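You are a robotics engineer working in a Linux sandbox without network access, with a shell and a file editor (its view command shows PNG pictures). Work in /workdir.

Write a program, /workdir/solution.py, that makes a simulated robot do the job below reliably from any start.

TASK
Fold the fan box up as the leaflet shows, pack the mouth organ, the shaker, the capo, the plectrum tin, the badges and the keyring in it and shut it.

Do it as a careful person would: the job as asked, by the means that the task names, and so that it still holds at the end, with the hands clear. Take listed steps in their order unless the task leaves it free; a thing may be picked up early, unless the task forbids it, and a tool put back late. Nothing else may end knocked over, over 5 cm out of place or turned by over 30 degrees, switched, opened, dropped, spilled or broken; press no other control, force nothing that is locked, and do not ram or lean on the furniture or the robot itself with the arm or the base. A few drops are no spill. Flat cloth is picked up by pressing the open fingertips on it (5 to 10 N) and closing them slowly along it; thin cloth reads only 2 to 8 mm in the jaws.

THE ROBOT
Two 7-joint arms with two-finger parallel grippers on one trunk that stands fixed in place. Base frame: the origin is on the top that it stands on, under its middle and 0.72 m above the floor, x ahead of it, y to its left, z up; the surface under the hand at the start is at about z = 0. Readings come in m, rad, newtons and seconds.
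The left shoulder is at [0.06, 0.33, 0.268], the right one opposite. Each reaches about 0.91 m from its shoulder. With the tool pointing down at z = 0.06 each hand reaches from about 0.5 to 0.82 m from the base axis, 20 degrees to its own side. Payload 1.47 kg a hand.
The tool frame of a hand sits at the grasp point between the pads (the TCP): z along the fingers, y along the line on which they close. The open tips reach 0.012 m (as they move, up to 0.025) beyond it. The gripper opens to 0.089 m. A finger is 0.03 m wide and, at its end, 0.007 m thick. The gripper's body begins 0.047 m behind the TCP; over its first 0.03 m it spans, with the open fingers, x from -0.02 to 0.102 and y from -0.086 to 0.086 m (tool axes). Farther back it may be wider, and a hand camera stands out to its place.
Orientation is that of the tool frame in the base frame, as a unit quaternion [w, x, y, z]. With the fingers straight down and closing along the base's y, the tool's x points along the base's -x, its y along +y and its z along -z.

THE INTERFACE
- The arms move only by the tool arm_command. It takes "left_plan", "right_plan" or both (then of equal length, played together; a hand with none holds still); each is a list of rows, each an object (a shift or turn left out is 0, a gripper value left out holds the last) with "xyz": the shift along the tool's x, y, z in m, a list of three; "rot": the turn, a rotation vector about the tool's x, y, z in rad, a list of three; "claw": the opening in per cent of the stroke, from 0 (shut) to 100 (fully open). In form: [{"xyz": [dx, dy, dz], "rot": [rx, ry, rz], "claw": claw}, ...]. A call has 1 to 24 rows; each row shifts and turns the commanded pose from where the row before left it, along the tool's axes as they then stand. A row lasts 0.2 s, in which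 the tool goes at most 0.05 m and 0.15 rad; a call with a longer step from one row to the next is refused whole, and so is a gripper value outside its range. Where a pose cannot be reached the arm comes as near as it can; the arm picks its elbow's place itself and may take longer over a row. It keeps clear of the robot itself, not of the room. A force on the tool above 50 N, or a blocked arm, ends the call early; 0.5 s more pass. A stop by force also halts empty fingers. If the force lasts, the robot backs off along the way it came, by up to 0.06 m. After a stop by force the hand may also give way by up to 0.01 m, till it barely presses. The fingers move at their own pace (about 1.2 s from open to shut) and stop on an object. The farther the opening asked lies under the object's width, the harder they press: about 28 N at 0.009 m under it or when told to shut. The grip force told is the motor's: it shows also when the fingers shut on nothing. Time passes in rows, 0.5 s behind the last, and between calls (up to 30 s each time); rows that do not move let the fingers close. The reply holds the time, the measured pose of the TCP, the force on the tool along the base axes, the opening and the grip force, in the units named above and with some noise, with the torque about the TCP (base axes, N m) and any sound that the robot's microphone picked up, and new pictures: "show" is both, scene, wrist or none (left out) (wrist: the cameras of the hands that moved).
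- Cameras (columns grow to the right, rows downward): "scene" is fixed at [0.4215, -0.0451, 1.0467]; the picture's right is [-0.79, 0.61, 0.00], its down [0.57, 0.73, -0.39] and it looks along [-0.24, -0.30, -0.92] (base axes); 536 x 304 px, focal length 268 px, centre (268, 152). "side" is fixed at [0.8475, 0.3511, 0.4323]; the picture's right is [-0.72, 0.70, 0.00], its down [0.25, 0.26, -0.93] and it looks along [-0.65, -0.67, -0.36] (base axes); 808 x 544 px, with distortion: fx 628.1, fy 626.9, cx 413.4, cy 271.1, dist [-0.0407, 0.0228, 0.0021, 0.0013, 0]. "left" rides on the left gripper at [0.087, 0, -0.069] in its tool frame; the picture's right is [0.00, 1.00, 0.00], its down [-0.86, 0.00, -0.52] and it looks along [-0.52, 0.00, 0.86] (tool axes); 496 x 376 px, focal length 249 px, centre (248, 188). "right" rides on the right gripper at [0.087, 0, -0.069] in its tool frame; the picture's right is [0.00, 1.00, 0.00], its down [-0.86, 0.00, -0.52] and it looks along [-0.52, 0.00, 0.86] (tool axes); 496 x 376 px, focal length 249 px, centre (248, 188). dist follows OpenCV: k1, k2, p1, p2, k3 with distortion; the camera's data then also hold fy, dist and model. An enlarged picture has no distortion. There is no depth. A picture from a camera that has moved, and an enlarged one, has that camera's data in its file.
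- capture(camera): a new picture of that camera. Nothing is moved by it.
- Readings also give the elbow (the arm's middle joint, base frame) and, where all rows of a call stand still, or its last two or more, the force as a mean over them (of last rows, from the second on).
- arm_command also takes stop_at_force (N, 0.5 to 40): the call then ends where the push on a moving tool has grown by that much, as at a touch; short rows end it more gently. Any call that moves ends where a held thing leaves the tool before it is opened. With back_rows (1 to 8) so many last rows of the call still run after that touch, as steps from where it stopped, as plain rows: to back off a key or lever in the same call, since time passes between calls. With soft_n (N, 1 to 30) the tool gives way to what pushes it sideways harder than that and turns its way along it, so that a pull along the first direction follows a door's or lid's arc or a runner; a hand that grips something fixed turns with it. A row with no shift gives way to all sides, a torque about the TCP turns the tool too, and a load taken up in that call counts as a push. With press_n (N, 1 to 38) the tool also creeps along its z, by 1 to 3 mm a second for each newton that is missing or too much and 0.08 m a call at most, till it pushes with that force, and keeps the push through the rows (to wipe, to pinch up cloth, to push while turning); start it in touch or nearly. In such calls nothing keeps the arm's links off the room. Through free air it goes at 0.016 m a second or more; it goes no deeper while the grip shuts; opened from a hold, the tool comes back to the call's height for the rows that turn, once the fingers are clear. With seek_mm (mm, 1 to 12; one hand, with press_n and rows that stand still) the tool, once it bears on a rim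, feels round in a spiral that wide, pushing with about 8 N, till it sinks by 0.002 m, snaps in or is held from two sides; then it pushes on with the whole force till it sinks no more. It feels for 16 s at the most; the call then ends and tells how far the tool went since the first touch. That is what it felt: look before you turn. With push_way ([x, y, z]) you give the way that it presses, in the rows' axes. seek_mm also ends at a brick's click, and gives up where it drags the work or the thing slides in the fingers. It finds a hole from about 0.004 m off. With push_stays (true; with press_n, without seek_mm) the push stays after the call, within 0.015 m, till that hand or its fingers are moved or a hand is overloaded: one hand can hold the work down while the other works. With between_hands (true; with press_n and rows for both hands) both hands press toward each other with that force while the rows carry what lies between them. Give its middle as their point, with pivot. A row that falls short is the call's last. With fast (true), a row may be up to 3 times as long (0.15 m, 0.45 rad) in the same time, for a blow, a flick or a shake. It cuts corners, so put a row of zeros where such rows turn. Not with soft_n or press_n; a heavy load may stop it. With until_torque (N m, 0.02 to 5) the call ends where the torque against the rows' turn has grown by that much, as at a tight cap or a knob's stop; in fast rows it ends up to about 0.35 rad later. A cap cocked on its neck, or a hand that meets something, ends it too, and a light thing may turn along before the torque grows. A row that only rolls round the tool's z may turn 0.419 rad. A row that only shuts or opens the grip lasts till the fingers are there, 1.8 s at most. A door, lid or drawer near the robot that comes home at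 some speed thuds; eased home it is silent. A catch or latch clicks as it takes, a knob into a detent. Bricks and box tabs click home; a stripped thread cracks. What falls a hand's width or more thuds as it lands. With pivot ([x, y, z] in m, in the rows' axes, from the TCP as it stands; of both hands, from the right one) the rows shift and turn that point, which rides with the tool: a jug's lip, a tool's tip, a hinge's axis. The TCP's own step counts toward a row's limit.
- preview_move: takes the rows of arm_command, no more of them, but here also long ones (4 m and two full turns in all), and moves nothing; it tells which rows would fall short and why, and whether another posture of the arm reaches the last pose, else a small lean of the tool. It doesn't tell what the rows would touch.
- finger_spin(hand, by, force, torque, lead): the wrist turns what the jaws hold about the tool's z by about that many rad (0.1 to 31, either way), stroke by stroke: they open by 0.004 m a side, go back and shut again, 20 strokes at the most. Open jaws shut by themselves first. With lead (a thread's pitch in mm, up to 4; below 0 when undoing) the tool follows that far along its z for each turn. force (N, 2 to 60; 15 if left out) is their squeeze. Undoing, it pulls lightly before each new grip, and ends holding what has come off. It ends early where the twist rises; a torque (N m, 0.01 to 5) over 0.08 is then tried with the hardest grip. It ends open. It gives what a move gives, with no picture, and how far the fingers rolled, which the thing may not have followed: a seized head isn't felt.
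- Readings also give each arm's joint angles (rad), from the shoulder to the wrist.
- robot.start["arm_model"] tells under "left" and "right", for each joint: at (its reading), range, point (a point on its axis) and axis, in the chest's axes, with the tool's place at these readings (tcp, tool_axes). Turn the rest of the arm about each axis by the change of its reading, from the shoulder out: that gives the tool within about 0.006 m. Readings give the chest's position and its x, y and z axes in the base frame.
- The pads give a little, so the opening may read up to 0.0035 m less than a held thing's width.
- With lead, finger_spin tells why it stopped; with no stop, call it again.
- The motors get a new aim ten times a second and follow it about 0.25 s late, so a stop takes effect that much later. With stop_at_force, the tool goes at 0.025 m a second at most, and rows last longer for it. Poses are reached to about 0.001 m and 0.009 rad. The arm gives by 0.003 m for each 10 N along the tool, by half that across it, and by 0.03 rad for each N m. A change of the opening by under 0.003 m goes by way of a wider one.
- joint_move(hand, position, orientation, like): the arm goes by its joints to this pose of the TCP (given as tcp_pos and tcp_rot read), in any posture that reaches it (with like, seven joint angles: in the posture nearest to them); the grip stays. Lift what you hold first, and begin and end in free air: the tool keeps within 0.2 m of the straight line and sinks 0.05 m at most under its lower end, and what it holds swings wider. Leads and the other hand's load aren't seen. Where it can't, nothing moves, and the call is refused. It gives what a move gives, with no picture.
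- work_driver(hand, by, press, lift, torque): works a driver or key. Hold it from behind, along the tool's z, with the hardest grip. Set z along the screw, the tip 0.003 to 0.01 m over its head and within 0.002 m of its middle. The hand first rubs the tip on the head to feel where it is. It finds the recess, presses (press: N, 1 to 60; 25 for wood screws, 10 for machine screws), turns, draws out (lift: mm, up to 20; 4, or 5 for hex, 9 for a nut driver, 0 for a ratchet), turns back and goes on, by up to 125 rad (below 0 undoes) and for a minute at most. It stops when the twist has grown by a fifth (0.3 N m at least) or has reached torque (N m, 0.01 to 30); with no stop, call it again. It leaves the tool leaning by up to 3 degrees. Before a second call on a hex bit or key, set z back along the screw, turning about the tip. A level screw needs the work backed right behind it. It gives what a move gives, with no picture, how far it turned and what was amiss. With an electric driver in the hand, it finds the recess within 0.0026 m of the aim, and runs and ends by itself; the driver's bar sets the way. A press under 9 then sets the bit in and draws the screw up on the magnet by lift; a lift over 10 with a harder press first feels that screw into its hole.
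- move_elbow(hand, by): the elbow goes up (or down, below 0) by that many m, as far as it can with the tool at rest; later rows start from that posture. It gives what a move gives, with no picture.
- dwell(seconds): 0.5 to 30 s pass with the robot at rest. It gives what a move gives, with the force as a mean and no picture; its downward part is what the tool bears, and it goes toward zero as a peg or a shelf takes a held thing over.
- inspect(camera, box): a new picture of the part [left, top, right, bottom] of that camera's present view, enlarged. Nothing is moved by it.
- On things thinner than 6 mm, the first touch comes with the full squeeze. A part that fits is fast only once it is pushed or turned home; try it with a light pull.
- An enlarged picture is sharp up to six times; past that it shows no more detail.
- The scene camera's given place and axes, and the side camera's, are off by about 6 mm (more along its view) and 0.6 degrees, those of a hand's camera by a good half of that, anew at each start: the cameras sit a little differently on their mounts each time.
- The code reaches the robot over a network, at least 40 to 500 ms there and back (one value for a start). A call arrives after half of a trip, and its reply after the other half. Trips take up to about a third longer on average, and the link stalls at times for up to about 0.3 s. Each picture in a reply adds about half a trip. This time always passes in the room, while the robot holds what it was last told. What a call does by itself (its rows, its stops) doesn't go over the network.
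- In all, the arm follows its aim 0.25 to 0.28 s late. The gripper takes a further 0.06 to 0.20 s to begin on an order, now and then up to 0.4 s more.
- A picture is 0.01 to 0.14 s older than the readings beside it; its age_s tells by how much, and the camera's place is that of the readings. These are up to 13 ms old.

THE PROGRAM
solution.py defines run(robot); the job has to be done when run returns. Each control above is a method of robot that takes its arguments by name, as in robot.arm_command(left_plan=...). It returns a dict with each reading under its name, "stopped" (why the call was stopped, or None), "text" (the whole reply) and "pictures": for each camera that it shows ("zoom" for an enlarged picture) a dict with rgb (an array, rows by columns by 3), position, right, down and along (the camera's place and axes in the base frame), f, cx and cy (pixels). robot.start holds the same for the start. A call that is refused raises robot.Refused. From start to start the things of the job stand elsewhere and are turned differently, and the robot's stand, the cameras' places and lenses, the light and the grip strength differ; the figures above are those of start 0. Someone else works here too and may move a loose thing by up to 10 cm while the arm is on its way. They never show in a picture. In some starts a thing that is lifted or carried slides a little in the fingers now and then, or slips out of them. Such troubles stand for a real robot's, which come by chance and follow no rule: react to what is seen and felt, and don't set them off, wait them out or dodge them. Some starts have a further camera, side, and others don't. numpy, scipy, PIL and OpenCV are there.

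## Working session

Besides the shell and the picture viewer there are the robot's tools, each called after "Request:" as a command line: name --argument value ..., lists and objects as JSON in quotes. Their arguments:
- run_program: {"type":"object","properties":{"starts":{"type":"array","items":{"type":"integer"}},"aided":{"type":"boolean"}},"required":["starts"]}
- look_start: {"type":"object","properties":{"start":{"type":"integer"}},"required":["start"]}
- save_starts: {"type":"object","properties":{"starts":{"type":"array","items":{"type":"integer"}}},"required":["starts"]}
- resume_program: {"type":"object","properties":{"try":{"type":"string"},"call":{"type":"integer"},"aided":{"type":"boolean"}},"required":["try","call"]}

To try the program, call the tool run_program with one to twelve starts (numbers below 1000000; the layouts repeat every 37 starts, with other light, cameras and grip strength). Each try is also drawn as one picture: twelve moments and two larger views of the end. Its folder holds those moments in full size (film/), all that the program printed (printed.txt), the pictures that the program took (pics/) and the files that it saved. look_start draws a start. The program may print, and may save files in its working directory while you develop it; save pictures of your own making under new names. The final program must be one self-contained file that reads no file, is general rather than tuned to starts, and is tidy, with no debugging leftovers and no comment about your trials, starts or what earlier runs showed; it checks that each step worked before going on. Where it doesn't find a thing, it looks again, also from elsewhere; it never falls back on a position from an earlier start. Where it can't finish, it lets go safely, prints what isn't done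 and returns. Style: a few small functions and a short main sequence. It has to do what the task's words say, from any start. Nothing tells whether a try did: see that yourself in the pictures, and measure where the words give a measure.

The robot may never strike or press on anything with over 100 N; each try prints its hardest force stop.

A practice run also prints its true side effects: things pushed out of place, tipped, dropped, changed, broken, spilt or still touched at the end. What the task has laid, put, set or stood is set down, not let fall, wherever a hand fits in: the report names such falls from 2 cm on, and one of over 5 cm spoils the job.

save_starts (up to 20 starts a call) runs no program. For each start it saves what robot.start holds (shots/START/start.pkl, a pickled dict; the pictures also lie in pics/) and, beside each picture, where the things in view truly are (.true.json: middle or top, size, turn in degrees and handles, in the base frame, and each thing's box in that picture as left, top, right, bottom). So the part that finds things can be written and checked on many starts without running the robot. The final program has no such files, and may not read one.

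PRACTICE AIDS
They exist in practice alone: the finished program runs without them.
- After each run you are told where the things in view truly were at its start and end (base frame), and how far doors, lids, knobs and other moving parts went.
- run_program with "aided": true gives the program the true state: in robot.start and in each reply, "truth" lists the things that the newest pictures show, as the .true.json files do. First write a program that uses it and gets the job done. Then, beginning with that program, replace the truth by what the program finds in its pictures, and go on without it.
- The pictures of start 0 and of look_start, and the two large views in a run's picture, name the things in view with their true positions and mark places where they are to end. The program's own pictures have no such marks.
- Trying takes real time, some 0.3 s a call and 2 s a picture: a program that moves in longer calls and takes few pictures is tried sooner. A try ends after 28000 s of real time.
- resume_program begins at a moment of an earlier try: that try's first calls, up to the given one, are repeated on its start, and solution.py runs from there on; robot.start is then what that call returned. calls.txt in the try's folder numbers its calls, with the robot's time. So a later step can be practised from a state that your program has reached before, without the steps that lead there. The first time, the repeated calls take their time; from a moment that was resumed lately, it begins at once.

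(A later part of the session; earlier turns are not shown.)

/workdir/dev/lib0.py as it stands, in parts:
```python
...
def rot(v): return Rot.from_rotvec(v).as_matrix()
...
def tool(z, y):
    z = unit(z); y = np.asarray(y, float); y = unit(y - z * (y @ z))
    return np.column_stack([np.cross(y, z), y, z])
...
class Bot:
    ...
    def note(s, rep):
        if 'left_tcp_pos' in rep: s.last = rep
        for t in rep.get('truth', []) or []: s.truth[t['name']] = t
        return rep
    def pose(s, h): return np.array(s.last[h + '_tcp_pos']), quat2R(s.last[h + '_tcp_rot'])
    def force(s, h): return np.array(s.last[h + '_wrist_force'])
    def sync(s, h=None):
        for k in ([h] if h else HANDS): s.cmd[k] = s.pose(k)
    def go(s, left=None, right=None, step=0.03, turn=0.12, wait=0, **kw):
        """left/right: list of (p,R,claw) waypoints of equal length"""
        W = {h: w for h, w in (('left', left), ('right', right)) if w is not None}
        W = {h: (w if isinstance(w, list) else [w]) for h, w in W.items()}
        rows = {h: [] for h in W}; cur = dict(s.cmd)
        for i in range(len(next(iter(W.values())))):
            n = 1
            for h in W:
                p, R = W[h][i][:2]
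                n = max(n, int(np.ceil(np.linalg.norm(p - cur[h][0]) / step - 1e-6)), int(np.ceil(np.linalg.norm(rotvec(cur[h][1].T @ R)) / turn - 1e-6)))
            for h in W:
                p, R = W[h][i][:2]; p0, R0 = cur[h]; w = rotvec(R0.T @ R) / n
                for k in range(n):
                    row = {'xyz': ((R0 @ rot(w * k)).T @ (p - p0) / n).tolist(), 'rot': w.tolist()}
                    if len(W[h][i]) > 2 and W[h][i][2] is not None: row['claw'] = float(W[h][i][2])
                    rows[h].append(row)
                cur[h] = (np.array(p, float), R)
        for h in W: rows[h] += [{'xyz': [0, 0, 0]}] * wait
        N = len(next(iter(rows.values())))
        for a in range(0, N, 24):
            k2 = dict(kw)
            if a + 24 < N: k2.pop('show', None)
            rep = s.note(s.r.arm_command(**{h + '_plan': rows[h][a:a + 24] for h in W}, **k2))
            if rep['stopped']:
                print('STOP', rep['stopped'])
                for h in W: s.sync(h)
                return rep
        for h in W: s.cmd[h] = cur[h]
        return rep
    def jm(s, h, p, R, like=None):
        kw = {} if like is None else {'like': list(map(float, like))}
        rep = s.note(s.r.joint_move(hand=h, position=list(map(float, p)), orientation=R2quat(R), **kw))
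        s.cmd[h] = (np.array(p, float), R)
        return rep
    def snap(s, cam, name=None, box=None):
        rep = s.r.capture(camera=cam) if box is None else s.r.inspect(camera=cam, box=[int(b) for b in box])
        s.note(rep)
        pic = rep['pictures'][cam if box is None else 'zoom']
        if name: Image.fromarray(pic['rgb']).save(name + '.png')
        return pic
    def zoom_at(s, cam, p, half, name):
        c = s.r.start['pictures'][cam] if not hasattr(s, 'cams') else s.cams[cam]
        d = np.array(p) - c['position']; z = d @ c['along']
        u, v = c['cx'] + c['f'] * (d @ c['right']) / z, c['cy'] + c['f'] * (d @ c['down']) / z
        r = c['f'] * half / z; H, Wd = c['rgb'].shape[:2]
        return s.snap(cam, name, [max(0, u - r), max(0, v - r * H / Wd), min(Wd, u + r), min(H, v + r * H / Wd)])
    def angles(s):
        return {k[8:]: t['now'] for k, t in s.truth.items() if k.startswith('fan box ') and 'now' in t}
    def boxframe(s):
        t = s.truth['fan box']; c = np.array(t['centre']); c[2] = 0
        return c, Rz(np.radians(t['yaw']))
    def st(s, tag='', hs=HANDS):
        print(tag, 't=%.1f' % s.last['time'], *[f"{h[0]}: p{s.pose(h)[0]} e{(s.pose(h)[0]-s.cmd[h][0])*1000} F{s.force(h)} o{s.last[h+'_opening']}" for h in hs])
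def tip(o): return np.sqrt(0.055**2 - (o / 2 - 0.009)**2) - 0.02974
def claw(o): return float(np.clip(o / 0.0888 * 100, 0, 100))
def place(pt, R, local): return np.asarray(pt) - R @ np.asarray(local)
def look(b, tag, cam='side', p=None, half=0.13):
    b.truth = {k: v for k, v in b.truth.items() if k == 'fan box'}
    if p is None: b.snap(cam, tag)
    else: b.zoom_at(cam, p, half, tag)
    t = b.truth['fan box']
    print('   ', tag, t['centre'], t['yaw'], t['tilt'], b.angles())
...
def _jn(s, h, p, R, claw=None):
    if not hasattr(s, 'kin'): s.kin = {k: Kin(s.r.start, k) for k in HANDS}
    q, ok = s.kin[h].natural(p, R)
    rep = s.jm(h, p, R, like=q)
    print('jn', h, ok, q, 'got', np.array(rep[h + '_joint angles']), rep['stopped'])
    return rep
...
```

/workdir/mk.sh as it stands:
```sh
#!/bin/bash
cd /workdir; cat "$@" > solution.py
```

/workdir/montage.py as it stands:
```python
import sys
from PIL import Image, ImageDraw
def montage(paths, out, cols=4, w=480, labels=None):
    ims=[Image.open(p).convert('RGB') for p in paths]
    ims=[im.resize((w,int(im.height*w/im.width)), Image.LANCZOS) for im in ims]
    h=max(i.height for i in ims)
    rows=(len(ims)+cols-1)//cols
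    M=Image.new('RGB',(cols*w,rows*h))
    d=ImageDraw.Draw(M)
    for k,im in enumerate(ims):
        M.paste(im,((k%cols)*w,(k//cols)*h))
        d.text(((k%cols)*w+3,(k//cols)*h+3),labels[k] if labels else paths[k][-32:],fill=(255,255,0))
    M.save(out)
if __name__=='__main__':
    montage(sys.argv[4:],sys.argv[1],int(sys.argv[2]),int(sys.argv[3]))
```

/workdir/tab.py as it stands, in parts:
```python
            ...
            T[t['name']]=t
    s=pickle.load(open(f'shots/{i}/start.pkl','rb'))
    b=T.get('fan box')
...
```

Request:
run_program --starts '[17]' --aided true

```text
start 17: the program ran to its end; ended at 30 s after 19 calls; force stops 0; side effects: none; picture: runs/006_start17/film.png
truly, at the start (base frame, m): fan box middle [0.275, 0.207, 0.002], turned 6.0 degrees; mouth organ middle [0.392, -0.1, 0.019], turned 180.0 degrees; fan box inside top [0.274, 0.208, 0.003], turned 6.0 degrees; shaker middle [0.386, -0.26, 0.018], turned -179.0 degrees; capo middle [0.389, -0.18, 0.017], turned 176.0 degrees; plectrum tin middle [0.282, -0.096, 0.016], turned 175.0 degrees; badges middle [0.276, -0.256, 0.017], turned 178.0 degrees; keyring middle [0.279, -0.176, 0.018], turned -178.0 degrees; fan box right front ear middle [0.408, 0.102, 0.002], turned to -0.0 degrees (shut 90.0, open 0.0); fan box inner wall middle [0.292, 0.033, 0.002], turned to 0.0 degrees (shut 90.0, open 0.0); fan box wall top middle [0.289, 0.061, 0.002], turned to -0.0 degrees (shut 90.0, open 0.0); fan box right side middle [0.396, 0.219, 0.002], turned to 0.0 degrees (shut 90.0, open 0.0); fan box front wall middle [0.286, 0.09, 0.002], turned to -0.0 degrees (shut 90.0, open 0.0); gift board middle [0.344, -0.179, 0.004], turned 178.0 degrees; fan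 box right back ear middle [0.384, 0.335, 0.002], turned to 0.0 degrees (shut 90.0, open 0.0); fan box left front ear middle [0.165, 0.078, 0.002], turned to -0.0 degrees (shut 90.0, open 0.0)
truly, at the end (base frame, m): fan box middle [0.279, 0.208, 0.002], turned 6.0 degrees; mouth organ middle [0.392, -0.1, 0.019], turned 180.0 degrees; fan box inside top [0.279, 0.21, 0.003], turned 6.0 degrees; shaker middle [0.386, -0.26, 0.018], turned -179.0 degrees; capo middle [0.389, -0.18, 0.017], turned 176.0 degrees; plectrum tin middle [0.282, -0.096, 0.016], turned 175.0 degrees; badges middle [0.276, -0.256, 0.017], turned 178.0 degrees; keyring middle [0.279, -0.176, 0.018], turned -178.0 degrees; fan box right side middle [0.4, 0.221, 0.002], turned to 1.1 degrees (shut 90.0, open 0.0); fan box right front ear middle [0.413, 0.105, 0.002], turned to -0.0 degrees (shut 90.0, open 0.0); fan box right back ear middle [0.388, 0.337, 0.002], turned to 0.0 degrees (shut 90.0, open 0.0); fan box front wall middle [0.291, 0.092, 0.002], turned to 0.0 degrees (shut 90.0, open 0.0); fan box back wall middle [0.266, 0.325, 0.002], turned to 0.0 degrees (shut 90.0, open 0.0); fan box wall top middle [0.294, 0.063, 0.002], turned to -0.0 degrees (shut 90.0, open 0.0); fan box inner wall middle [0.297, 0.035, 0.002], turned to -0.0 degrees (shut 90.0, open 0.0); fan box right lid wing middle [0.365, 0.452, 0.002], turned to 0.0 degrees (shut 90.0, open 0.0)
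truly, parts that move: fan box right front ear turns from 90 (shut) to 0 (open) degrees: -0 at the start, -0 to -0 on the way, -0 at the end; fan box inner wall turns from 90 (shut) to 0 (open) degrees: 0 at the start, 0 to 0 on the way, -0 at the end; fan box wall top turns from 90 (shut) to 0 (open) degrees: -0 at the start, -0 to -0 on the way, -0 at the end; fan box right side turns from 90 (shut) to 0 (open) degrees: 0 at the start, 0 to 1.1 on the way, 1.1 at the end; fan box front wall turns from 90 (shut) to 0 (open) degrees: -0 at the start, -0 to -0 on the way, 0 at the end; fan box right back ear turns from 90 (shut) to 0 (open) degrees: 0 at the start, 0 to 0 on the way, 0 at the end; fan box left front ear turns from 90 (shut) to 0 (open) degrees: -0 at the start, -0 to -0 on the way, -0 at the end; fan box back wall turns from 90 (shut) to 0 (open) degrees: -0 at the start, -0 to -0 on the way, 0 at the end
jn left True [ 0.3191 -0.3195  0.0011  2.5461  0.0138  0.9389  1.9875] got [ 0.326 -0.321 -0.007  2.546  0.014  0.937  1.984] None
above t=8.8 l: p[0.3879 0.2191 0.0663] e[-0.4238  0.1892 -0.3246] F[ 0.6  0.2 -0.2] o0.0739
near t=10.7 l: p[0.388  0.2188 0.0225] e[-0.3238 -0.1108 -0.1246] F[-0.3 -0.2 -0.6] o0.0739
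press t=12.3 l: p[0.3888 0.2185 0.0193] e[ 0.4762 -0.4108  2.1754] F[-0.1 -1.2  3.5] o0.0742
    a0 [0.275, 0.207, 0.002] 6.0 0 {'right side': 0.0, 'right back ear': 0.0, 'right front ear': 0.0, 'back wall': 0.0, 'front wall': 0.0, 'wall top': -0.0, 'inner wall': -0.0}
squeeze t=14.3 l: p[0.3892 0.2187 0.022 ] e[ 0.8063 -0.2182  2.1246] F[0.8 2.7 5.2] o0.0648
2.9
    a1 [0.274, 0.207, 0.002] 6.0 0 {'right side': 0.3, 'right back ear': 0.0, 'right front ear': 0.0, 'back wall': 0.0, 'front wall': -0.0, 'wall top': -0.0, 'inner wall': -0.0}
STOP stopped in row 4 (left hand): the held thing left the tool; the commanded pose is now the measured one
lift t=16.4 l: p[0.3872 0.2182 0.0238] e[0. 0. 0.] F[-1.2 -0.4  0.5] o0.0667
1.3
    a_03 [0.274, 0.207, 0.002] 6.0 0 {'right side': 1.1, 'right back ear': 0.0, 'right front ear': 0.0, 'back wall': 0.0, 'front wall': 0.0, 'wall top': -0.0, 'inner wall': -0.0}
lift t=18.7 l: p[0.3846 0.2182 0.0267] e[-0.1699 -0.3373  2.2233] F[-2.7 -0.4  8.4] o0.0651
2.7
    a_08 [0.275, 0.207, 0.002] 6.0 0 {'right side': 1.1, 'right back ear': 0.0, 'right front ear': -0.0, 'back wall': 0.0, 'front wall': 0.0, 'wall top': -0.0, 'inner wall': -0.0}
lift t=21.4 l: p[0.3815 0.2178 0.0284] e[-0.0892 -0.403   0.5868] F[-1.8 -1.9  3.8] o0.0647
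0.8
    a_15 [0.277, 0.207, 0.002] 6.0 0 {'right side': 1.1, 'right back ear': 0.0, 'right front ear': -0.0, 'back wall': 0.0, 'front wall': 0.0, 'wall top': -0.0, 'inner wall': -0.0, 'left side': 0.0}
lift t=25.3 l: p[0.3776 0.2181 0.0306] e[-0.4278  0.2713 -0.1351] F[-1.2 -0.7  3.6] o0.0647
0.6
    a_22 [0.279, 0.209, 0.002] 6.0 0 {'right side': 1.1, 'right front ear': -0.0, 'right back ear': 0.0, 'front wall': 0.0, 'back wall': 0.0, 'wall top': -0.0, 'inner wall': -0.0, 'left side': 0.0}
open t=27.2 l: p[0.3865 0.2184 0.0325] e[-0.5919 -0.3813 -0.033 ] F[ 1.1 -0.2  1.4] o0.0799
away t=29.4 l: p[0.3961 0.2201 0.0754] e[ 0.2656  0.3998 -0.2913] F[-0.2  0.7  0.1] o0.0796
    b [0.279, 0.208, 0.002] 6.0 0 {'right side': 1.1, 'right front ear': -0.0, 'right back ear': 0.0, 'front wall': 0.0, 'back wall': 0.0, 'wall top': -0.0, 'inner wall': -0.0, 'right lid wing': 0.0}
```

```bash
cd /workdir; R=runs/006_start17; python3 montage.py pics/m.png 2 800 $R/a1.png $R/a_03.png $R/a_08.png $R/a_22.png
```

```text
(no output)
```

View /workdir/pics/m.png

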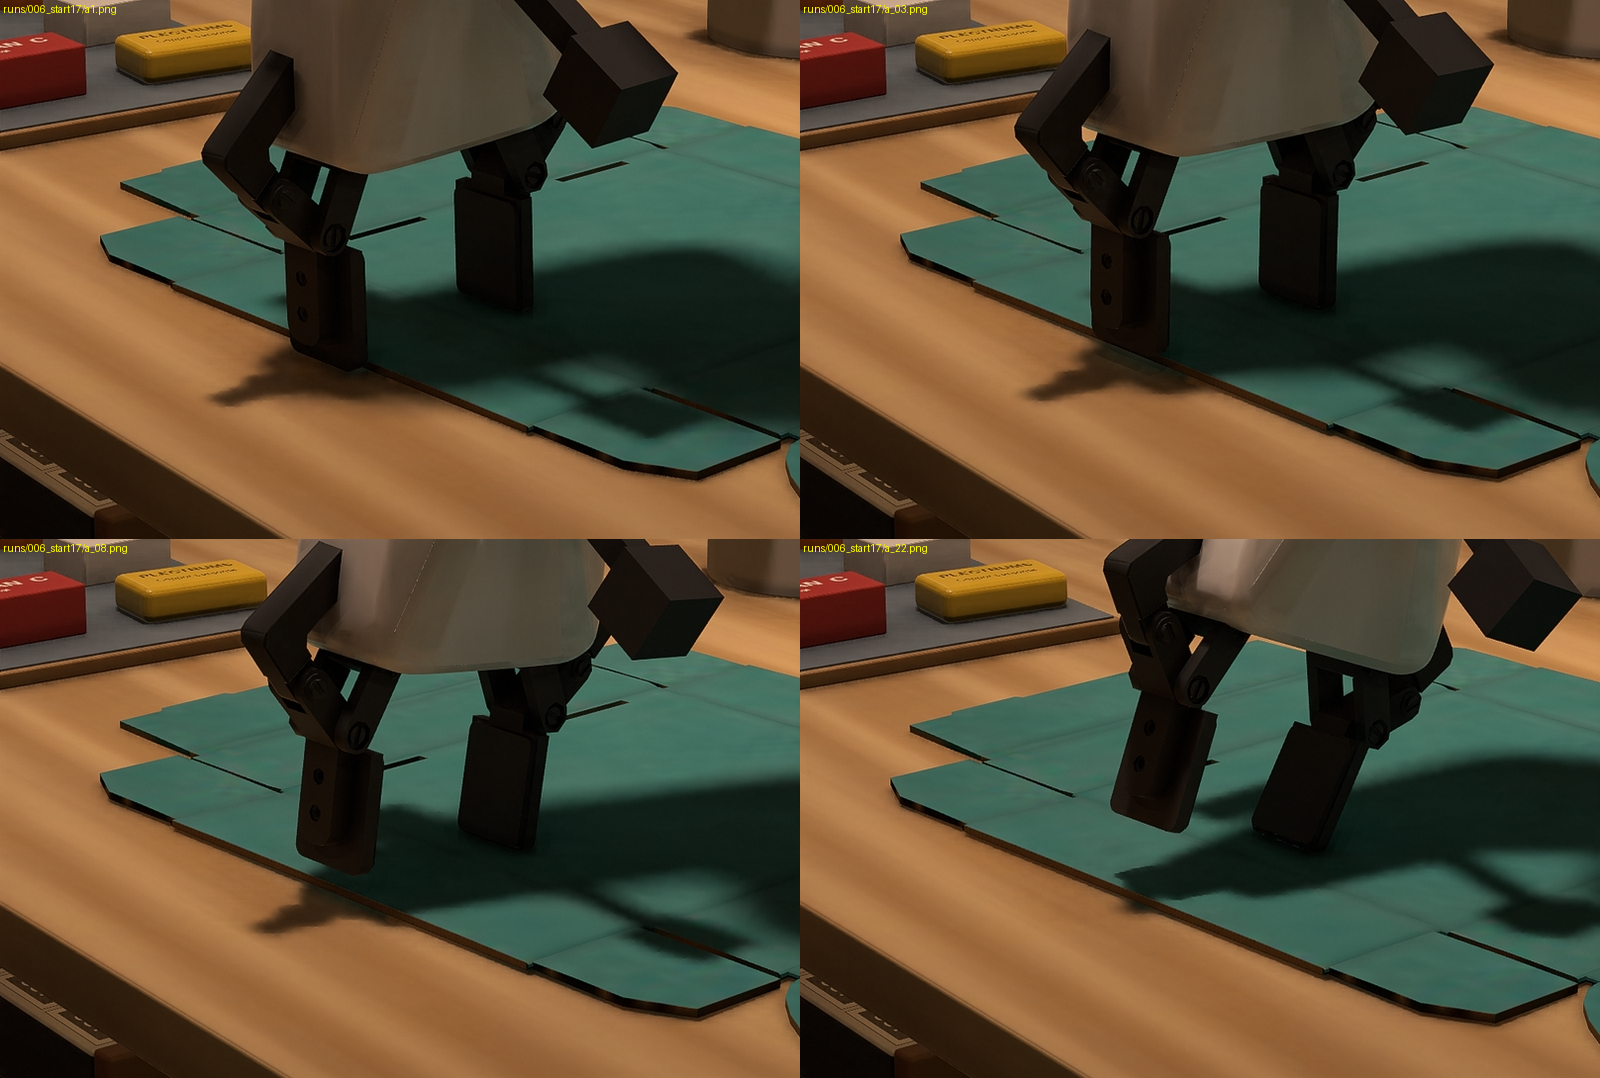

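```bash
cd /workdir; cat >> dev/lib0.py <<'EOF'
def meanF(b, h, sec=1.0):
    b.note(b.r.dwell(seconds=sec)); return b.force(h)
EOF
cat > dev/e3.py <<'EOF'
def run(robot):
    b = Bot(robot); c, B = b.boxframe()
    X, Y, Z = B.T
    h='left'
    def R(t): return rot(-Y*np.radians(t)) @ tool(-Z, X)
    o=0.0888
    def at(x, z, t): # outer pad tip
        return (place(c+X*x+Z*z, R(t), [0,o/2,tip(o)]), R(t), claw(o))
    b.jn(h,*at(0.16,0.15,-6)[:2])
    RH = rot(X*np.radians(30)) @ tool(-Z, X)
    ph = c+B@[-0.03,-0.06,0]
    b.jn('right', place(ph+Z*0.1,RH,[0,0,tip(0)]), RH)
    b.go(right=(place(ph+Z*0.02,RH,[0,0,tip(0)]), RH, 0), wait=6)
    b.go(right=(place(ph+Z*0.0,RH,[0,0,tip(0)]), RH, 0), step=0.004, stop_at_force=20)
    b.st('hold')
    t=-6
    b.go(left=at(0.153,0.01,t)); 
    b.go(left=at(0.153,-0.003,t), step=0.004, stop_at_force=2); b.st('table',[h])
    z0 = (b.pose(h)[0]+R(t)@[0,o/2,tip(o)])[2]; print('z0',z0)
    b.sync(h)
    b.go(left=at(0.14,z0,t), step=0.003, stop_at_force=8); b.st('edge',[h]); print(meanF(b,h))
    x0 = (b.cmd[h][0]+R(t)@[0,o/2,tip(o)]-c)@X; print('x0',x0)
    P=c+X*0.12+Z*0.03
    look(b,'a0',p=P)
    r=x0-0.0965
    for a in (4,10,20,35,50):
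        A=np.radians(a)
        b.go(left=at(0.0965+r*np.cos(A),z0+r*np.sin(A),t), step=0.003); print(a, B.T@meanF(b,h), b.force('right')); b.st('',[h])
        look(b,'a_%02d'%a,p=P)
    b.go(left=at(0.16,0.045,t)); print(B.T@meanF(b,h))
    look(b,'b',p=P)
EOF
./mk.sh dev/lib0.py dev/e3.py
cat > last.sh <<'EOF'
#!/bin/bash
ls -d /workdir/runs/* | tail -${1:-1}
EOF
chmod +x last.sh
```

```text
(no output)
```

Request:
run_program --starts '[17]' --aided true

```text
start 17: the program ran to its end; ended at 39 s after 27 calls; force stops 0; side effects: fan box is still touched; picture: runs/007_start17/film.png
truly, at the start (base frame, m): fan box middle [0.275, 0.207, 0.002], turned 6.0 degrees; mouth organ middle [0.392, -0.1, 0.019], turned 180.0 degrees; fan box inside top [0.274, 0.208, 0.003], turned 6.0 degrees; shaker middle [0.386, -0.26, 0.018], turned -179.0 degrees; capo middle [0.389, -0.18, 0.017], turned 176.0 degrees; plectrum tin middle [0.282, -0.096, 0.016], turned 175.0 degrees; badges middle [0.276, -0.256, 0.017], turned 178.0 degrees; keyring middle [0.279, -0.176, 0.018], turned -178.0 degrees; fan box right front ear middle [0.408, 0.102, 0.002], turned to -0.0 degrees (shut 90.0, open 0.0); fan box inner wall middle [0.292, 0.033, 0.002], turned to 0.0 degrees (shut 90.0, open 0.0); fan box wall top middle [0.289, 0.061, 0.002], turned to -0.0 degrees (shut 90.0, open 0.0); fan box right side middle [0.396, 0.219, 0.002], turned to 0.0 degrees (shut 90.0, open 0.0); fan box front wall middle [0.286, 0.09, 0.002], turned to -0.0 degrees (shut 90.0, open 0.0); gift board middle [0.344, -0.179, 0.004], turned 178.0 degrees; fan box right back ear middle [0.384, 0.335, 0.002], turned to 0.0 degrees (shut 90.0, open 0.0); fan box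 left front ear middle [0.165, 0.078, 0.002], turned to -0.0 degrees (shut 90.0, open 0.0)
truly, at the end (base frame, m): fan box middle [0.268, 0.207, 0.002], turned 5.0 degrees; mouth organ middle [0.392, -0.1, 0.019], turned 180.0 degrees; fan box inside top [0.267, 0.209, 0.003], turned 5.0 degrees; shaker middle [0.386, -0.26, 0.018], turned -179.0 degrees; capo middle [0.389, -0.18, 0.017], turned 176.0 degrees; plectrum tin middle [0.282, -0.096, 0.016], turned 175.0 degrees; badges middle [0.276, -0.256, 0.017], turned 178.0 degrees; keyring middle [0.279, -0.176, 0.018], turned -178.0 degrees; fan box front wall middle [0.279, 0.091, 0.002], turned to 0.0 degrees (shut 90.0, open 0.0); fan box right side middle [0.389, 0.219, 0.002], turned to -0.0 degrees (shut 90.0, open 0.0); fan box wall top middle [0.281, 0.062, 0.002], turned to -0.0 degrees (shut 90.0, open 0.0); fan box inner wall middle [0.284, 0.034, 0.002], turned to -0.0 degrees (shut 90.0, open 0.0); fan box left front ear middle [0.157, 0.079, 0.002], turned to 0.0 degrees (shut 90.0, open 0.0); fan box left side middle [0.146, 0.196, 0.002], turned to 0.0 degrees (shut 90.0, open 0.0); fan box right back ear middle [0.378, 0.335, 0.002], turned to 0.0 degrees (shut 90.0, open 0.0); fan box right front ear middle [0.4, 0.102, 0.002], turned to 0.0 degrees (shut 90.0, open 0.0)
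truly, parts that move: fan box right front ear turns from 90 (shut) to 0 (open) degrees: -0 at the start, -0 to -0 on the way, 0 at the end; fan box inner wall turns from 90 (shut) to 0 (open) degrees: 0 at the start, 0 to 0 on the way, -0 at the end; fan box wall top turns from 90 (shut) to 0 (open) degrees: -0 at the start, -0 to -0 on the way, -0 at the end; fan box right side turns from 90 (shut) to 0 (open) degrees: 0 at the start, 0 to 0 on the way, -0 at the end; fan box front wall turns from 90 (shut) to 0 (open) degrees: -0 at the start, -0 to -0 on the way, 0 at the end; fan box right back ear turns from 90 (shut) to 0 (open) degrees: 0 at the start, 0 to 0 on the way, 0 at the end; fan box left front ear turns from 90 (shut) to 0 (open) degrees: -0 at the start, -0 to -0 on the way, 0 at the end; fan box back wall turns from 90 (shut) to 0 (open) degrees: -0 at the start, -0 to -0 on the way, -0 at the end
topped in row 4 (left hand): the force on the tool changed by as much as was asked; the commanded pose now lies on the row's line, as far along as the tool got
table t=16.0 l: p[0.3833 0.2186 0.0176] e[0. 0. 0.] F[ 0.   0.4 -0.1] o0.0888
z0 0.0006733786571818494
edge t=17.4 l: p[0.3729 0.2167 0.0173] e[ 1.2976 -0.4533 -0.3   ] F[2.  1.4 2.7] o0.0888
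[1.2 1.2 3.6]
x0 0.13999999999999999
    a0 [0.269, 0.207, 0.002] 5.0 0 {'right side': -0.0, 'front wall': 0.0, 'wall top': -0.0, 'inner wall': -0.0, 'left front ear': 0.0, 'right back ear': 0.0, 'right front ear': 0.0, 'left side': 0.0}
4 [-0.6911  1.0781 -0.5   ] [-0.2 -0.5  0. ]
 t=22.2 l: p[0.372  0.2167 0.0198] e[ 0.503  -0.4422 -0.8344] F[-0.8  1.  -0.5] o0.0888
    a_04 [0.268, 0.207, 0.002] 5.0 0 {'right side': -0.0, 'front wall': 0.0, 'wall top': -0.0, 'inner wall': -0.0, 'left front ear': 0.0, 'right front ear': 0.0, 'right back ear': 0.0, 'left side': 0.0}
10 [-0.5286 -0.2461 -0.3   ] [ 0.3  0.  -0.1]
 t=25.4 l: p[0.3715 0.2169 0.0243] e[ 0.5549 -0.1842 -0.8537] F[-0.5 -0.3 -0.3] o0.0888
    a_10 [0.268, 0.207, 0.002] 5.0 0 {'right side': -0.0, 'front wall': 0.0, 'wall top': -0.0, 'inner wall': -0.0, 'left front ear': 0.0, 'right back ear': 0.0, 'right front ear': 0.0, 'left side': 0.0}
20 [ 0.8792  0.712  -0.6   ] [-0.3  0.2 -0.1]
 t=28.8 l: p[0.3695 0.2161 0.0316] e[ 0.5066 -0.7791 -0.8779] F[ 0.8  0.8 -0.6] o0.0888
    a_20 [0.268, 0.207, 0.002] 5.0 0 {'right side': -0.0, 'front wall': 0.0, 'wall top': -0.0, 'inner wall': -0.0, 'left front ear': 0.0, 'right front ear': 0.0, 'right back ear': 0.0, 'left side': 0.0}
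35 [ 0.4554 -0.4501  0.4   ] [ 0.1 -0.3 -0.3]
 t=32.4 l: p[0.3638 0.2154 0.042 ] e[ 0.0214 -0.931  -0.5506] F[ 0.5 -0.4  0.4] o0.0888
    a_35 [0.268, 0.207, 0.002] 5.0 0 {'right side': -0.0, 'front wall': 0.0, 'wall top': -0.0, 'inner wall': -0.0, 'left front ear': 0.0, 'right front ear': 0.0, 'right back ear': 0.0, 'left side': 0.0}
50 [-0.178   0.2198  0.7   ] [-1.4 -0.2  0.1]
 t=36.0 l: p[0.3563 0.2154 0.0507] e[ 0.1512 -0.1291 -0.2229] F[-0.2  0.2  0.7] o0.0888
    a_50 [0.268, 0.207, 0.002] 5.0 0 {'front wall': 0.0, 'right side': -0.0, 'wall top': -0.0, 'inner wall': -0.0, 'left front ear': 0.0, 'left side': 0.0, 'right back ear': 0.0, 'right front ear': 0.0}
[-0.2879  0.1308  0.    ]
    b [0.268, 0.207, 0.002] 5.0 0 {'front wall': 0.0, 'right side': -0.0, 'wall top': -0.0, 'inner wall': -0.0, 'left front ear': 0.0, 'left side': 0.0, 'right back ear': 0.0, 'right front ear': 0.0}
```

```bash
cd /workdir; cat >> dev/lib0.py <<'EOF'
def low(R, o):
    return min((R @ [sx * 0.014, sy * y, tip(o)])[2] for sx in (-1, 1) for sy in (-1, 1) for y in (o / 2, o / 2 + 0.006))
def tipat(pt, R, o, side=0):
    """pose with the tip centre (or a pad's tip) over pt and the lowest corner at pt's height"""
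    p = place(pt, R, [0, side * o / 2, tip(o)]); p[2] = pt[2] - low(R, o)
    return (p, R, claw(o))
def look(b, tag, cam='side', p=None, half=0.13):
    b.truth = {k: v for k, v in b.truth.items() if k == 'fan box'}
    if p is None: b.snap(cam, tag)
    else: b.zoom_at(cam, p, half, tag)
    t = b.truth['fan box']
    print('   ', tag, t['centre'], t['yaw'], t['tilt'], {k: v for k, v in b.angles().items() if abs(v) > 0.25})
EOF
sed -i "s/print('STOP', rep\['stopped'\])/print('STOP', rep['stopped'][:75])/" dev/lib0.py
cat > dev/e3.py <<'EOF'
def run(robot):
    b = Bot(robot); c, B = b.boxframe()
    X, Y, Z = B.T
    h='left'
    def R(t): return rot(-Y*np.radians(t)) @ tool(-Z, X)
    o=0.0888
    def at(x, z, t): return tipat(c+X*x+Z*z, R(t), o, 1)
    b.jn(h,*at(0.16,0.15,-6)[:2])
    RH = rot(X*np.radians(30)) @ tool(-Z, X)
    ph = c+B@[-0.03,-0.03,0]
    b.jn('right', *tipat(ph+Z*0.1,RH,0)[:2])
    b.go(right=tipat(ph+Z*0.012,RH,0), wait=6)
    b.go(right=tipat(ph-Z*0.004,RH,0), step=0.004)
    b.st('hold',['right'])
    t=-6
    b.go(left=at(0.153,0.01,t)); 
    z0=0.0
    b.go(left=at(0.153,z0,t), step=0.004); b.st('table',[h])
    x0=0.1445
    b.go(left=at(x0,z0,t), step=0.003); b.st('edge',[h]); print(meanF(b,h))
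    P=c+X*0.12+Z*0.03
    look(b,'a0',p=P)
    r=x0-0.0965
    for a in (4,10,20,35,50):
        A=np.radians(a)
        b.go(left=at(0.0965+r*np.cos(A),z0+r*np.sin(A),t), step=0.003); print(a, B.T@meanF(b,h), b.force('right'))
        look(b,'a_%02d'%a,p=P)
    b.go(left=at(0.16,0.045,t)); print(B.T@meanF(b,h))
    look(b,'b',p=P)
EOF
./mk.sh dev/lib0.py dev/e3.py
```

```text
(no output)
```

Request:
run_program --starts '[17]' --aided true

```text
start 17: the program ran to its end; ended at 39 s after 27 calls; force stops 0; side effects: fan box is still touched; picture: runs/008_start17/film.png
truly, at the start (base frame, m): fan box middle [0.275, 0.207, 0.002], turned 6.0 degrees; mouth organ middle [0.392, -0.1, 0.019], turned 180.0 degrees; fan box inside top [0.274, 0.208, 0.003], turned 6.0 degrees; shaker middle [0.386, -0.26, 0.018], turned -179.0 degrees; capo middle [0.389, -0.18, 0.017], turned 176.0 degrees; plectrum tin middle [0.282, -0.096, 0.016], turned 175.0 degrees; badges middle [0.276, -0.256, 0.017], turned 178.0 degrees; keyring middle [0.279, -0.176, 0.018], turned -178.0 degrees; fan box right front ear middle [0.408, 0.102, 0.002], turned to -0.0 degrees (shut 90.0, open 0.0); fan box inner wall middle [0.292, 0.033, 0.002], turned to 0.0 degrees (shut 90.0, open 0.0); fan box wall top middle [0.289, 0.061, 0.002], turned to -0.0 degrees (shut 90.0, open 0.0); fan box right side middle [0.396, 0.219, 0.002], turned to 0.0 degrees (shut 90.0, open 0.0); fan box front wall middle [0.286, 0.09, 0.002], turned to -0.0 degrees (shut 90.0, open 0.0); gift board middle [0.344, -0.179, 0.004], turned 178.0 degrees; fan box right back ear middle [0.384, 0.335, 0.002], turned to 0.0 degrees (shut 90.0, open 0.0); fan box left front ear middle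 [0.165, 0.078, 0.002], turned to -0.0 degrees (shut 90.0, open 0.0)
truly, at the end (base frame, m): fan box middle [0.275, 0.208, 0.002], turned 6.0 degrees; mouth organ middle [0.392, -0.1, 0.019], turned 180.0 degrees; fan box inside top [0.275, 0.209, 0.003], turned 6.0 degrees; shaker middle [0.386, -0.26, 0.018], turned -179.0 degrees; capo middle [0.389, -0.18, 0.017], turned 176.0 degrees; plectrum tin middle [0.282, -0.096, 0.016], turned 175.0 degrees; badges middle [0.276, -0.256, 0.017], turned 178.0 degrees; keyring middle [0.279, -0.176, 0.018], turned -178.0 degrees; fan box right side middle [0.396, 0.22, 0.002], turned to 0.0 degrees (shut 90.0, open 0.0); fan box front wall middle [0.286, 0.091, 0.002], turned to 0.0 degrees (shut 90.0, open 0.0); fan box left side middle [0.153, 0.196, 0.002], turned to 0.0 degrees (shut 90.0, open 0.0); fan box wall top middle [0.289, 0.062, 0.002], turned to -0.0 degrees (shut 90.0, open 0.0); fan box left front ear middle [0.165, 0.079, 0.002], turned to 0.0 degrees (shut 90.0, open 0.0); fan box right back ear middle [0.385, 0.336, 0.002], turned to 0.0 degrees (shut 90.0, open 0.0); fan box right front ear middle [0.408, 0.103, 0.002], turned to 0.0 degrees (shut 90.0, open 0.0); fan box inner wall middle [0.292, 0.034, 0.002], turned to -0.0 degrees (shut 90.0, open 0.0)
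truly, parts that move: fan box right front ear turns from 90 (shut) to 0 (open) degrees: -0 at the start, -0 to -0 on the way, 0 at the end; fan box inner wall turns from 90 (shut) to 0 (open) degrees: 0 at the start, 0 to 0 on the way, -0 at the end; fan box wall top turns from 90 (shut) to 0 (open) degrees: -0 at the start, -0 to -0 on the way, -0 at the end; fan box right side turns from 90 (shut) to 0 (open) degrees: 0 at the start, 0 to 4.4 on the way, 0 at the end; fan box front wall turns from 90 (shut) to 0 (open) degrees: -0 at the start, -0 to -0 on the way, 0 at the end; fan box right back ear turns from 90 (shut) to 0 (open) degrees: 0 at the start, 0 to 0 on the way, 0 at the end; fan box left front ear turns from 90 (shut) to 0 (open) degrees: -0 at the start, -0 to -0 on the way, 0 at the end; fan box back wall turns from 90 (shut) to 0 (open) degrees: -0 at the start, -0 to -0 on the way, 0 at the end
jn left True [ 0.2942 -0.2531  0.0045  2.4701  0.0495  1.0215  1.9463] got [ 0.232 -0.255  0.061  2.471  0.068  1.021  1.93 ] None
jn right True [ 1.0083  0.1421  0.1951  2.3359  0.8246  0.2822 -1.2353] got [ 0.976  0.141  0.227  2.337  0.81   0.283 -1.229] None
hold t=12.1 r: p[0.2495 0.1622 0.0311] e[-0.0816  0.3637  6.8662] F[-1.6 -3.8 14.5] o0.0
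table t=15.0 l: p[0.3842 0.2176 0.0187] e[-0.3312 -0.9122  1.1462] F[ 0.3 -0.4 -0.2] o0.0888
edge t=16.2 l: p[0.3786 0.2176 0.0181] e[ 2.5223 -0.0237  0.5462] F[ 3.5  2.8 -0.5] o0.0888
[ 2.6  0.8 -1.2]
    a0 [0.275, 0.207, 0.002] 6.0 0 {'right side': 1.3}
4 [ 4.088  -0.3291 -1.8   ] [-0.8 -4.4 14. ]
    a_04 [0.275, 0.207, 0.002] 6.0 0 {'right side': 4.4}
10 [-0.5286 -0.2461 -0.3   ] [-2.  -3.2 14.1]
    a_10 [0.275, 0.208, 0.002] 6.0 0 {}
20 [ 0.7224 -0.7798  0.4   ] [-1.4 -1.9 12.7]
    a_20 [0.275, 0.208, 0.002] 6.0 0 {}
35 [-0.7484 -0.4241  0.6   ] [-1.9 -1.9 12.6]
    a_35 [0.275, 0.208, 0.002] 6.0 0 {}
50 [-0.0995  0.0105  0.2   ] [-1.7 -4.2 14.4]
    a_50 [0.275, 0.208, 0.002] 6.0 0 {}
[-0.7589 -0.5235  0.4   ]
    b [0.275, 0.208, 0.002] 6.0 0 {}
```

```bash
cd /workdir; sed -i 's/ph-Z\*0.004/ph-Z*0.009/; s/z0=0.0$/z0=-0.0015/; s/x0=0.1445/x0=0.139/; s/for a in (4,10,20,35,50)/for a in (5,10,15,22,35,50)/' dev/e3.py; sed -i "s/b.force('right'))/b.force('right'), (b.pose(h)[0]-b.cmd[h][0])@B*1000)/" dev/e3.py; sed -i "s/    print('jn'/    if not ok or rep['stopped']: print('jn'/" dev/lib0.py; ./mk.sh dev/lib0.py dev/e3.py
```

```text
(no output)
```

Request:
run_program --starts '[17]' --aided true

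```text
start 17: the program ran to its end; ended at 43 s after 30 calls; force stops 0; side effects: fan box is still touched; picture: runs/009_start17/film.png
truly, at the start (base frame, m): fan box middle [0.275, 0.207, 0.002], turned 6.0 degrees; mouth organ middle [0.392, -0.1, 0.019], turned 180.0 degrees; fan box inside top [0.274, 0.208, 0.003], turned 6.0 degrees; shaker middle [0.386, -0.26, 0.018], turned -179.0 degrees; capo middle [0.389, -0.18, 0.017], turned 176.0 degrees; plectrum tin middle [0.282, -0.096, 0.016], turned 175.0 degrees; badges middle [0.276, -0.256, 0.017], turned 178.0 degrees; keyring middle [0.279, -0.176, 0.018], turned -178.0 degrees; fan box right front ear middle [0.408, 0.102, 0.002], turned to -0.0 degrees (shut 90.0, open 0.0); fan box inner wall middle [0.292, 0.033, 0.002], turned to 0.0 degrees (shut 90.0, open 0.0); fan box wall top middle [0.289, 0.061, 0.002], turned to -0.0 degrees (shut 90.0, open 0.0); fan box right side middle [0.396, 0.219, 0.002], turned to 0.0 degrees (shut 90.0, open 0.0); fan box front wall middle [0.286, 0.09, 0.002], turned to -0.0 degrees (shut 90.0, open 0.0); gift board middle [0.344, -0.179, 0.004], turned 178.0 degrees; fan box right back ear middle [0.384, 0.335, 0.002], turned to 0.0 degrees (shut 90.0, open 0.0); fan box left front ear middle [0.165, 0.078, 0.002], turned to -0.0 degrees (shut 90.0, open 0.0)
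truly, at the end (base frame, m): fan box middle [0.274, 0.208, 0.002], turned 6.0 degrees; mouth organ middle [0.392, -0.1, 0.019], turned 180.0 degrees; fan box inside top [0.273, 0.21, 0.003], turned 6.0 degrees; shaker middle [0.386, -0.26, 0.018], turned -179.0 degrees; capo middle [0.389, -0.18, 0.017], turned 176.0 degrees; plectrum tin middle [0.282, -0.096, 0.016], turned 175.0 degrees; badges middle [0.276, -0.256, 0.017], turned 178.0 degrees; keyring middle [0.279, -0.176, 0.018], turned -178.0 degrees; fan box right side middle [0.393, 0.22, 0.011], turned to 20.7 degrees (shut 90.0, open 0.0); fan box front wall middle [0.285, 0.092, 0.002], turned to 0.0 degrees (shut 90.0, open 0.0); fan box left side middle [0.152, 0.196, 0.002], turned to 0.0 degrees (shut 90.0, open 0.0); fan box wall top middle [0.288, 0.063, 0.002], turned to -0.0 degrees (shut 90.0, open 0.0); fan box left front ear middle [0.164, 0.079, 0.002], turned to 0.0 degrees (shut 90.0, open 0.0); fan box right front ear middle [0.405, 0.104, 0.011], turned to 0.0 degrees (shut 90.0, open 0.0); fan box right back ear middle [0.381, 0.337, 0.011], turned to 0.0 degrees (shut 90.0, open 0.0); fan box inner wall middle [0.291, 0.035, 0.002], turned to -0.0 degrees (shut 90.0, open 0.0)
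truly, parts that move: fan box right front ear turns from 90 (shut) to 0 (open) degrees: -0 at the start, -0 to -0 on the way, 0 at the end; fan box inner wall turns from 90 (shut) to 0 (open) degrees: 0 at the start, 0 to 0 on the way, -0 at the end; fan box wall top turns from 90 (shut) to 0 (open) degrees: -0 at the start, -0 to -0 on the way, -0 at the end; fan box right side turns from 90 (shut) to 0 (open) degrees: 0 at the start, 0 to 45.1 on the way, 20.7 at the end; fan box front wall turns from 90 (shut) to 0 (open) degrees: -0 at the start, -0 to -0 on the way, 0 at the end; fan box right back ear turns from 90 (shut) to 0 (open) degrees: 0 at the start, 0 to 0 on the way, 0 at the end; fan box left front ear turns from 90 (shut) to 0 (open) degrees: -0 at the start, -0 to -0 on the way, 0 at the end; fan box back wall turns from 90 (shut) to 0 (open) degrees: -0 at the start, -0 to -0 on the way, 0 at the end
hold t=12.5 r: p[0.2496 0.1621 0.031 ] e[ 0.0184  0.2637 11.7662] F[-3.4 -7.9 24.1] o0.0
table t=15.4 l: p[0.3847 0.2178 0.0173] e[ 0.1688 -0.7122  1.2462] F[ 0.5 -0.4  0.1] o0.0888
edge t=17.0 l: p[0.3779 0.2175 0.0188] e[7.2921 0.4512 2.7462] F[12.9  4.5 -0.4] o0.0892
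[12.7  4.1 -0.2]
    a0 [0.275, 0.208, 0.002] 6.0 0 {'right side': 2.3}
5 [12.9595  2.7605 -0.1   ] [-4.8 -7.9 24.7] [6.4979 0.0894 1.9421]
    a_05 [0.274, 0.208, 0.002] 6.0 0 {'right side': 6.0}
10 [10.8866  4.0844 -1.1   ] [-4.1 -7.2 23.7] [6.3171 0.4609 2.0662]
    a_10 [0.274, 0.208, 0.002] 6.0 0 {'right side': 10.0}
15 [12.8493  4.582  -0.7   ] [-4.7 -6.7 23.3] [6.214  0.4555 1.9464]
    a_15 [0.274, 0.208, 0.002] 6.0 0 {'right side': 13.9}
22 [12.2422  4.5452  0.2   ] [-5.  -7.8 24.2] [5.7616 0.5756 2.1254]
    a_22 [0.274, 0.208, 0.002] 6.0 0 {'right side': 20.3}
35 [10.8185  4.3932  1.    ] [-4.9 -7.7 23.5] [ 5.3544 -0.1056  3.5692]
    a_35 [0.274, 0.208, 0.002] 6.0 0 {'right side': 32.0}
50 [10.0859  3.1631  3.2   ] [-4.4 -7.3 23.6] [5.7365 0.1392 4.1893]
    a_50 [0.274, 0.208, 0.002] 6.0 0 {'right side': 45.1}
[ 0.2198  0.178  -0.4   ]
    b [0.274, 0.208, 0.002] 6.0 0 {'right side': 20.7}
```

```bash
cd /workdir
cat > dev/t_rect.py <<'EOF'
import pickle,cv2,numpy as np
from PIL import Image
def rect(c,x0,x1,y0,y1,res,z=0):
    xs=np.arange(x1,x0,-res); ys=np.arange(y1,y0,-res)
    X,Y=np.meshgrid(xs,ys,indexing='ij'); d=np.stack([X,Y,np.full_like(X,z)],-1)-c['position']
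    zz=d@c['along']; u=c['cx']+c['f']*(d@c['right'])/zz; v=c['cy']+c['f']*(d@c['down'])/zz
    u[zz<0]=-9
    return cv2.remap(c['rgb'],(u-0.5).astype('f'),(v-0.5).astype('f'),cv2.INTER_LINEAR)
if __name__=='__main__':
  ims=[]
  for i in range(20):
    s=pickle.load(open(f'shots/{i}/start.pkl','rb'))
    res=0.0036
    im=rect(s['pictures']['scene'],-0.2,0.8,-0.85,0.85,res)
    for x in np.arange(-0.2,0.8,0.1): cv2.line(im,(0,int((0.8-x)/res)),(im.shape[1],int((0.8-x)/res)),(90,90,255) if abs(x-0.4)>0.01 else (255,0,0),1)
    for y in np.arange(-0.8,0.85,0.2): cv2.line(im,(int((0.85-y)/res),0),(int((0.85-y)/res),im.shape[0]),(90,90,255) if abs(y)>0.01 else (255,0,0),1)
    cv2.putText(im,str(i),(5,20),0,0.7,(255,255,0),2); ims.append(im)
  Image.fromarray(np.vstack([np.hstack(ims[k:k+4]) for k in range(0,20,4)])).save('pics/m.png')
EOF
python3 dev/t_rect.py
```

```text
(no output)
```

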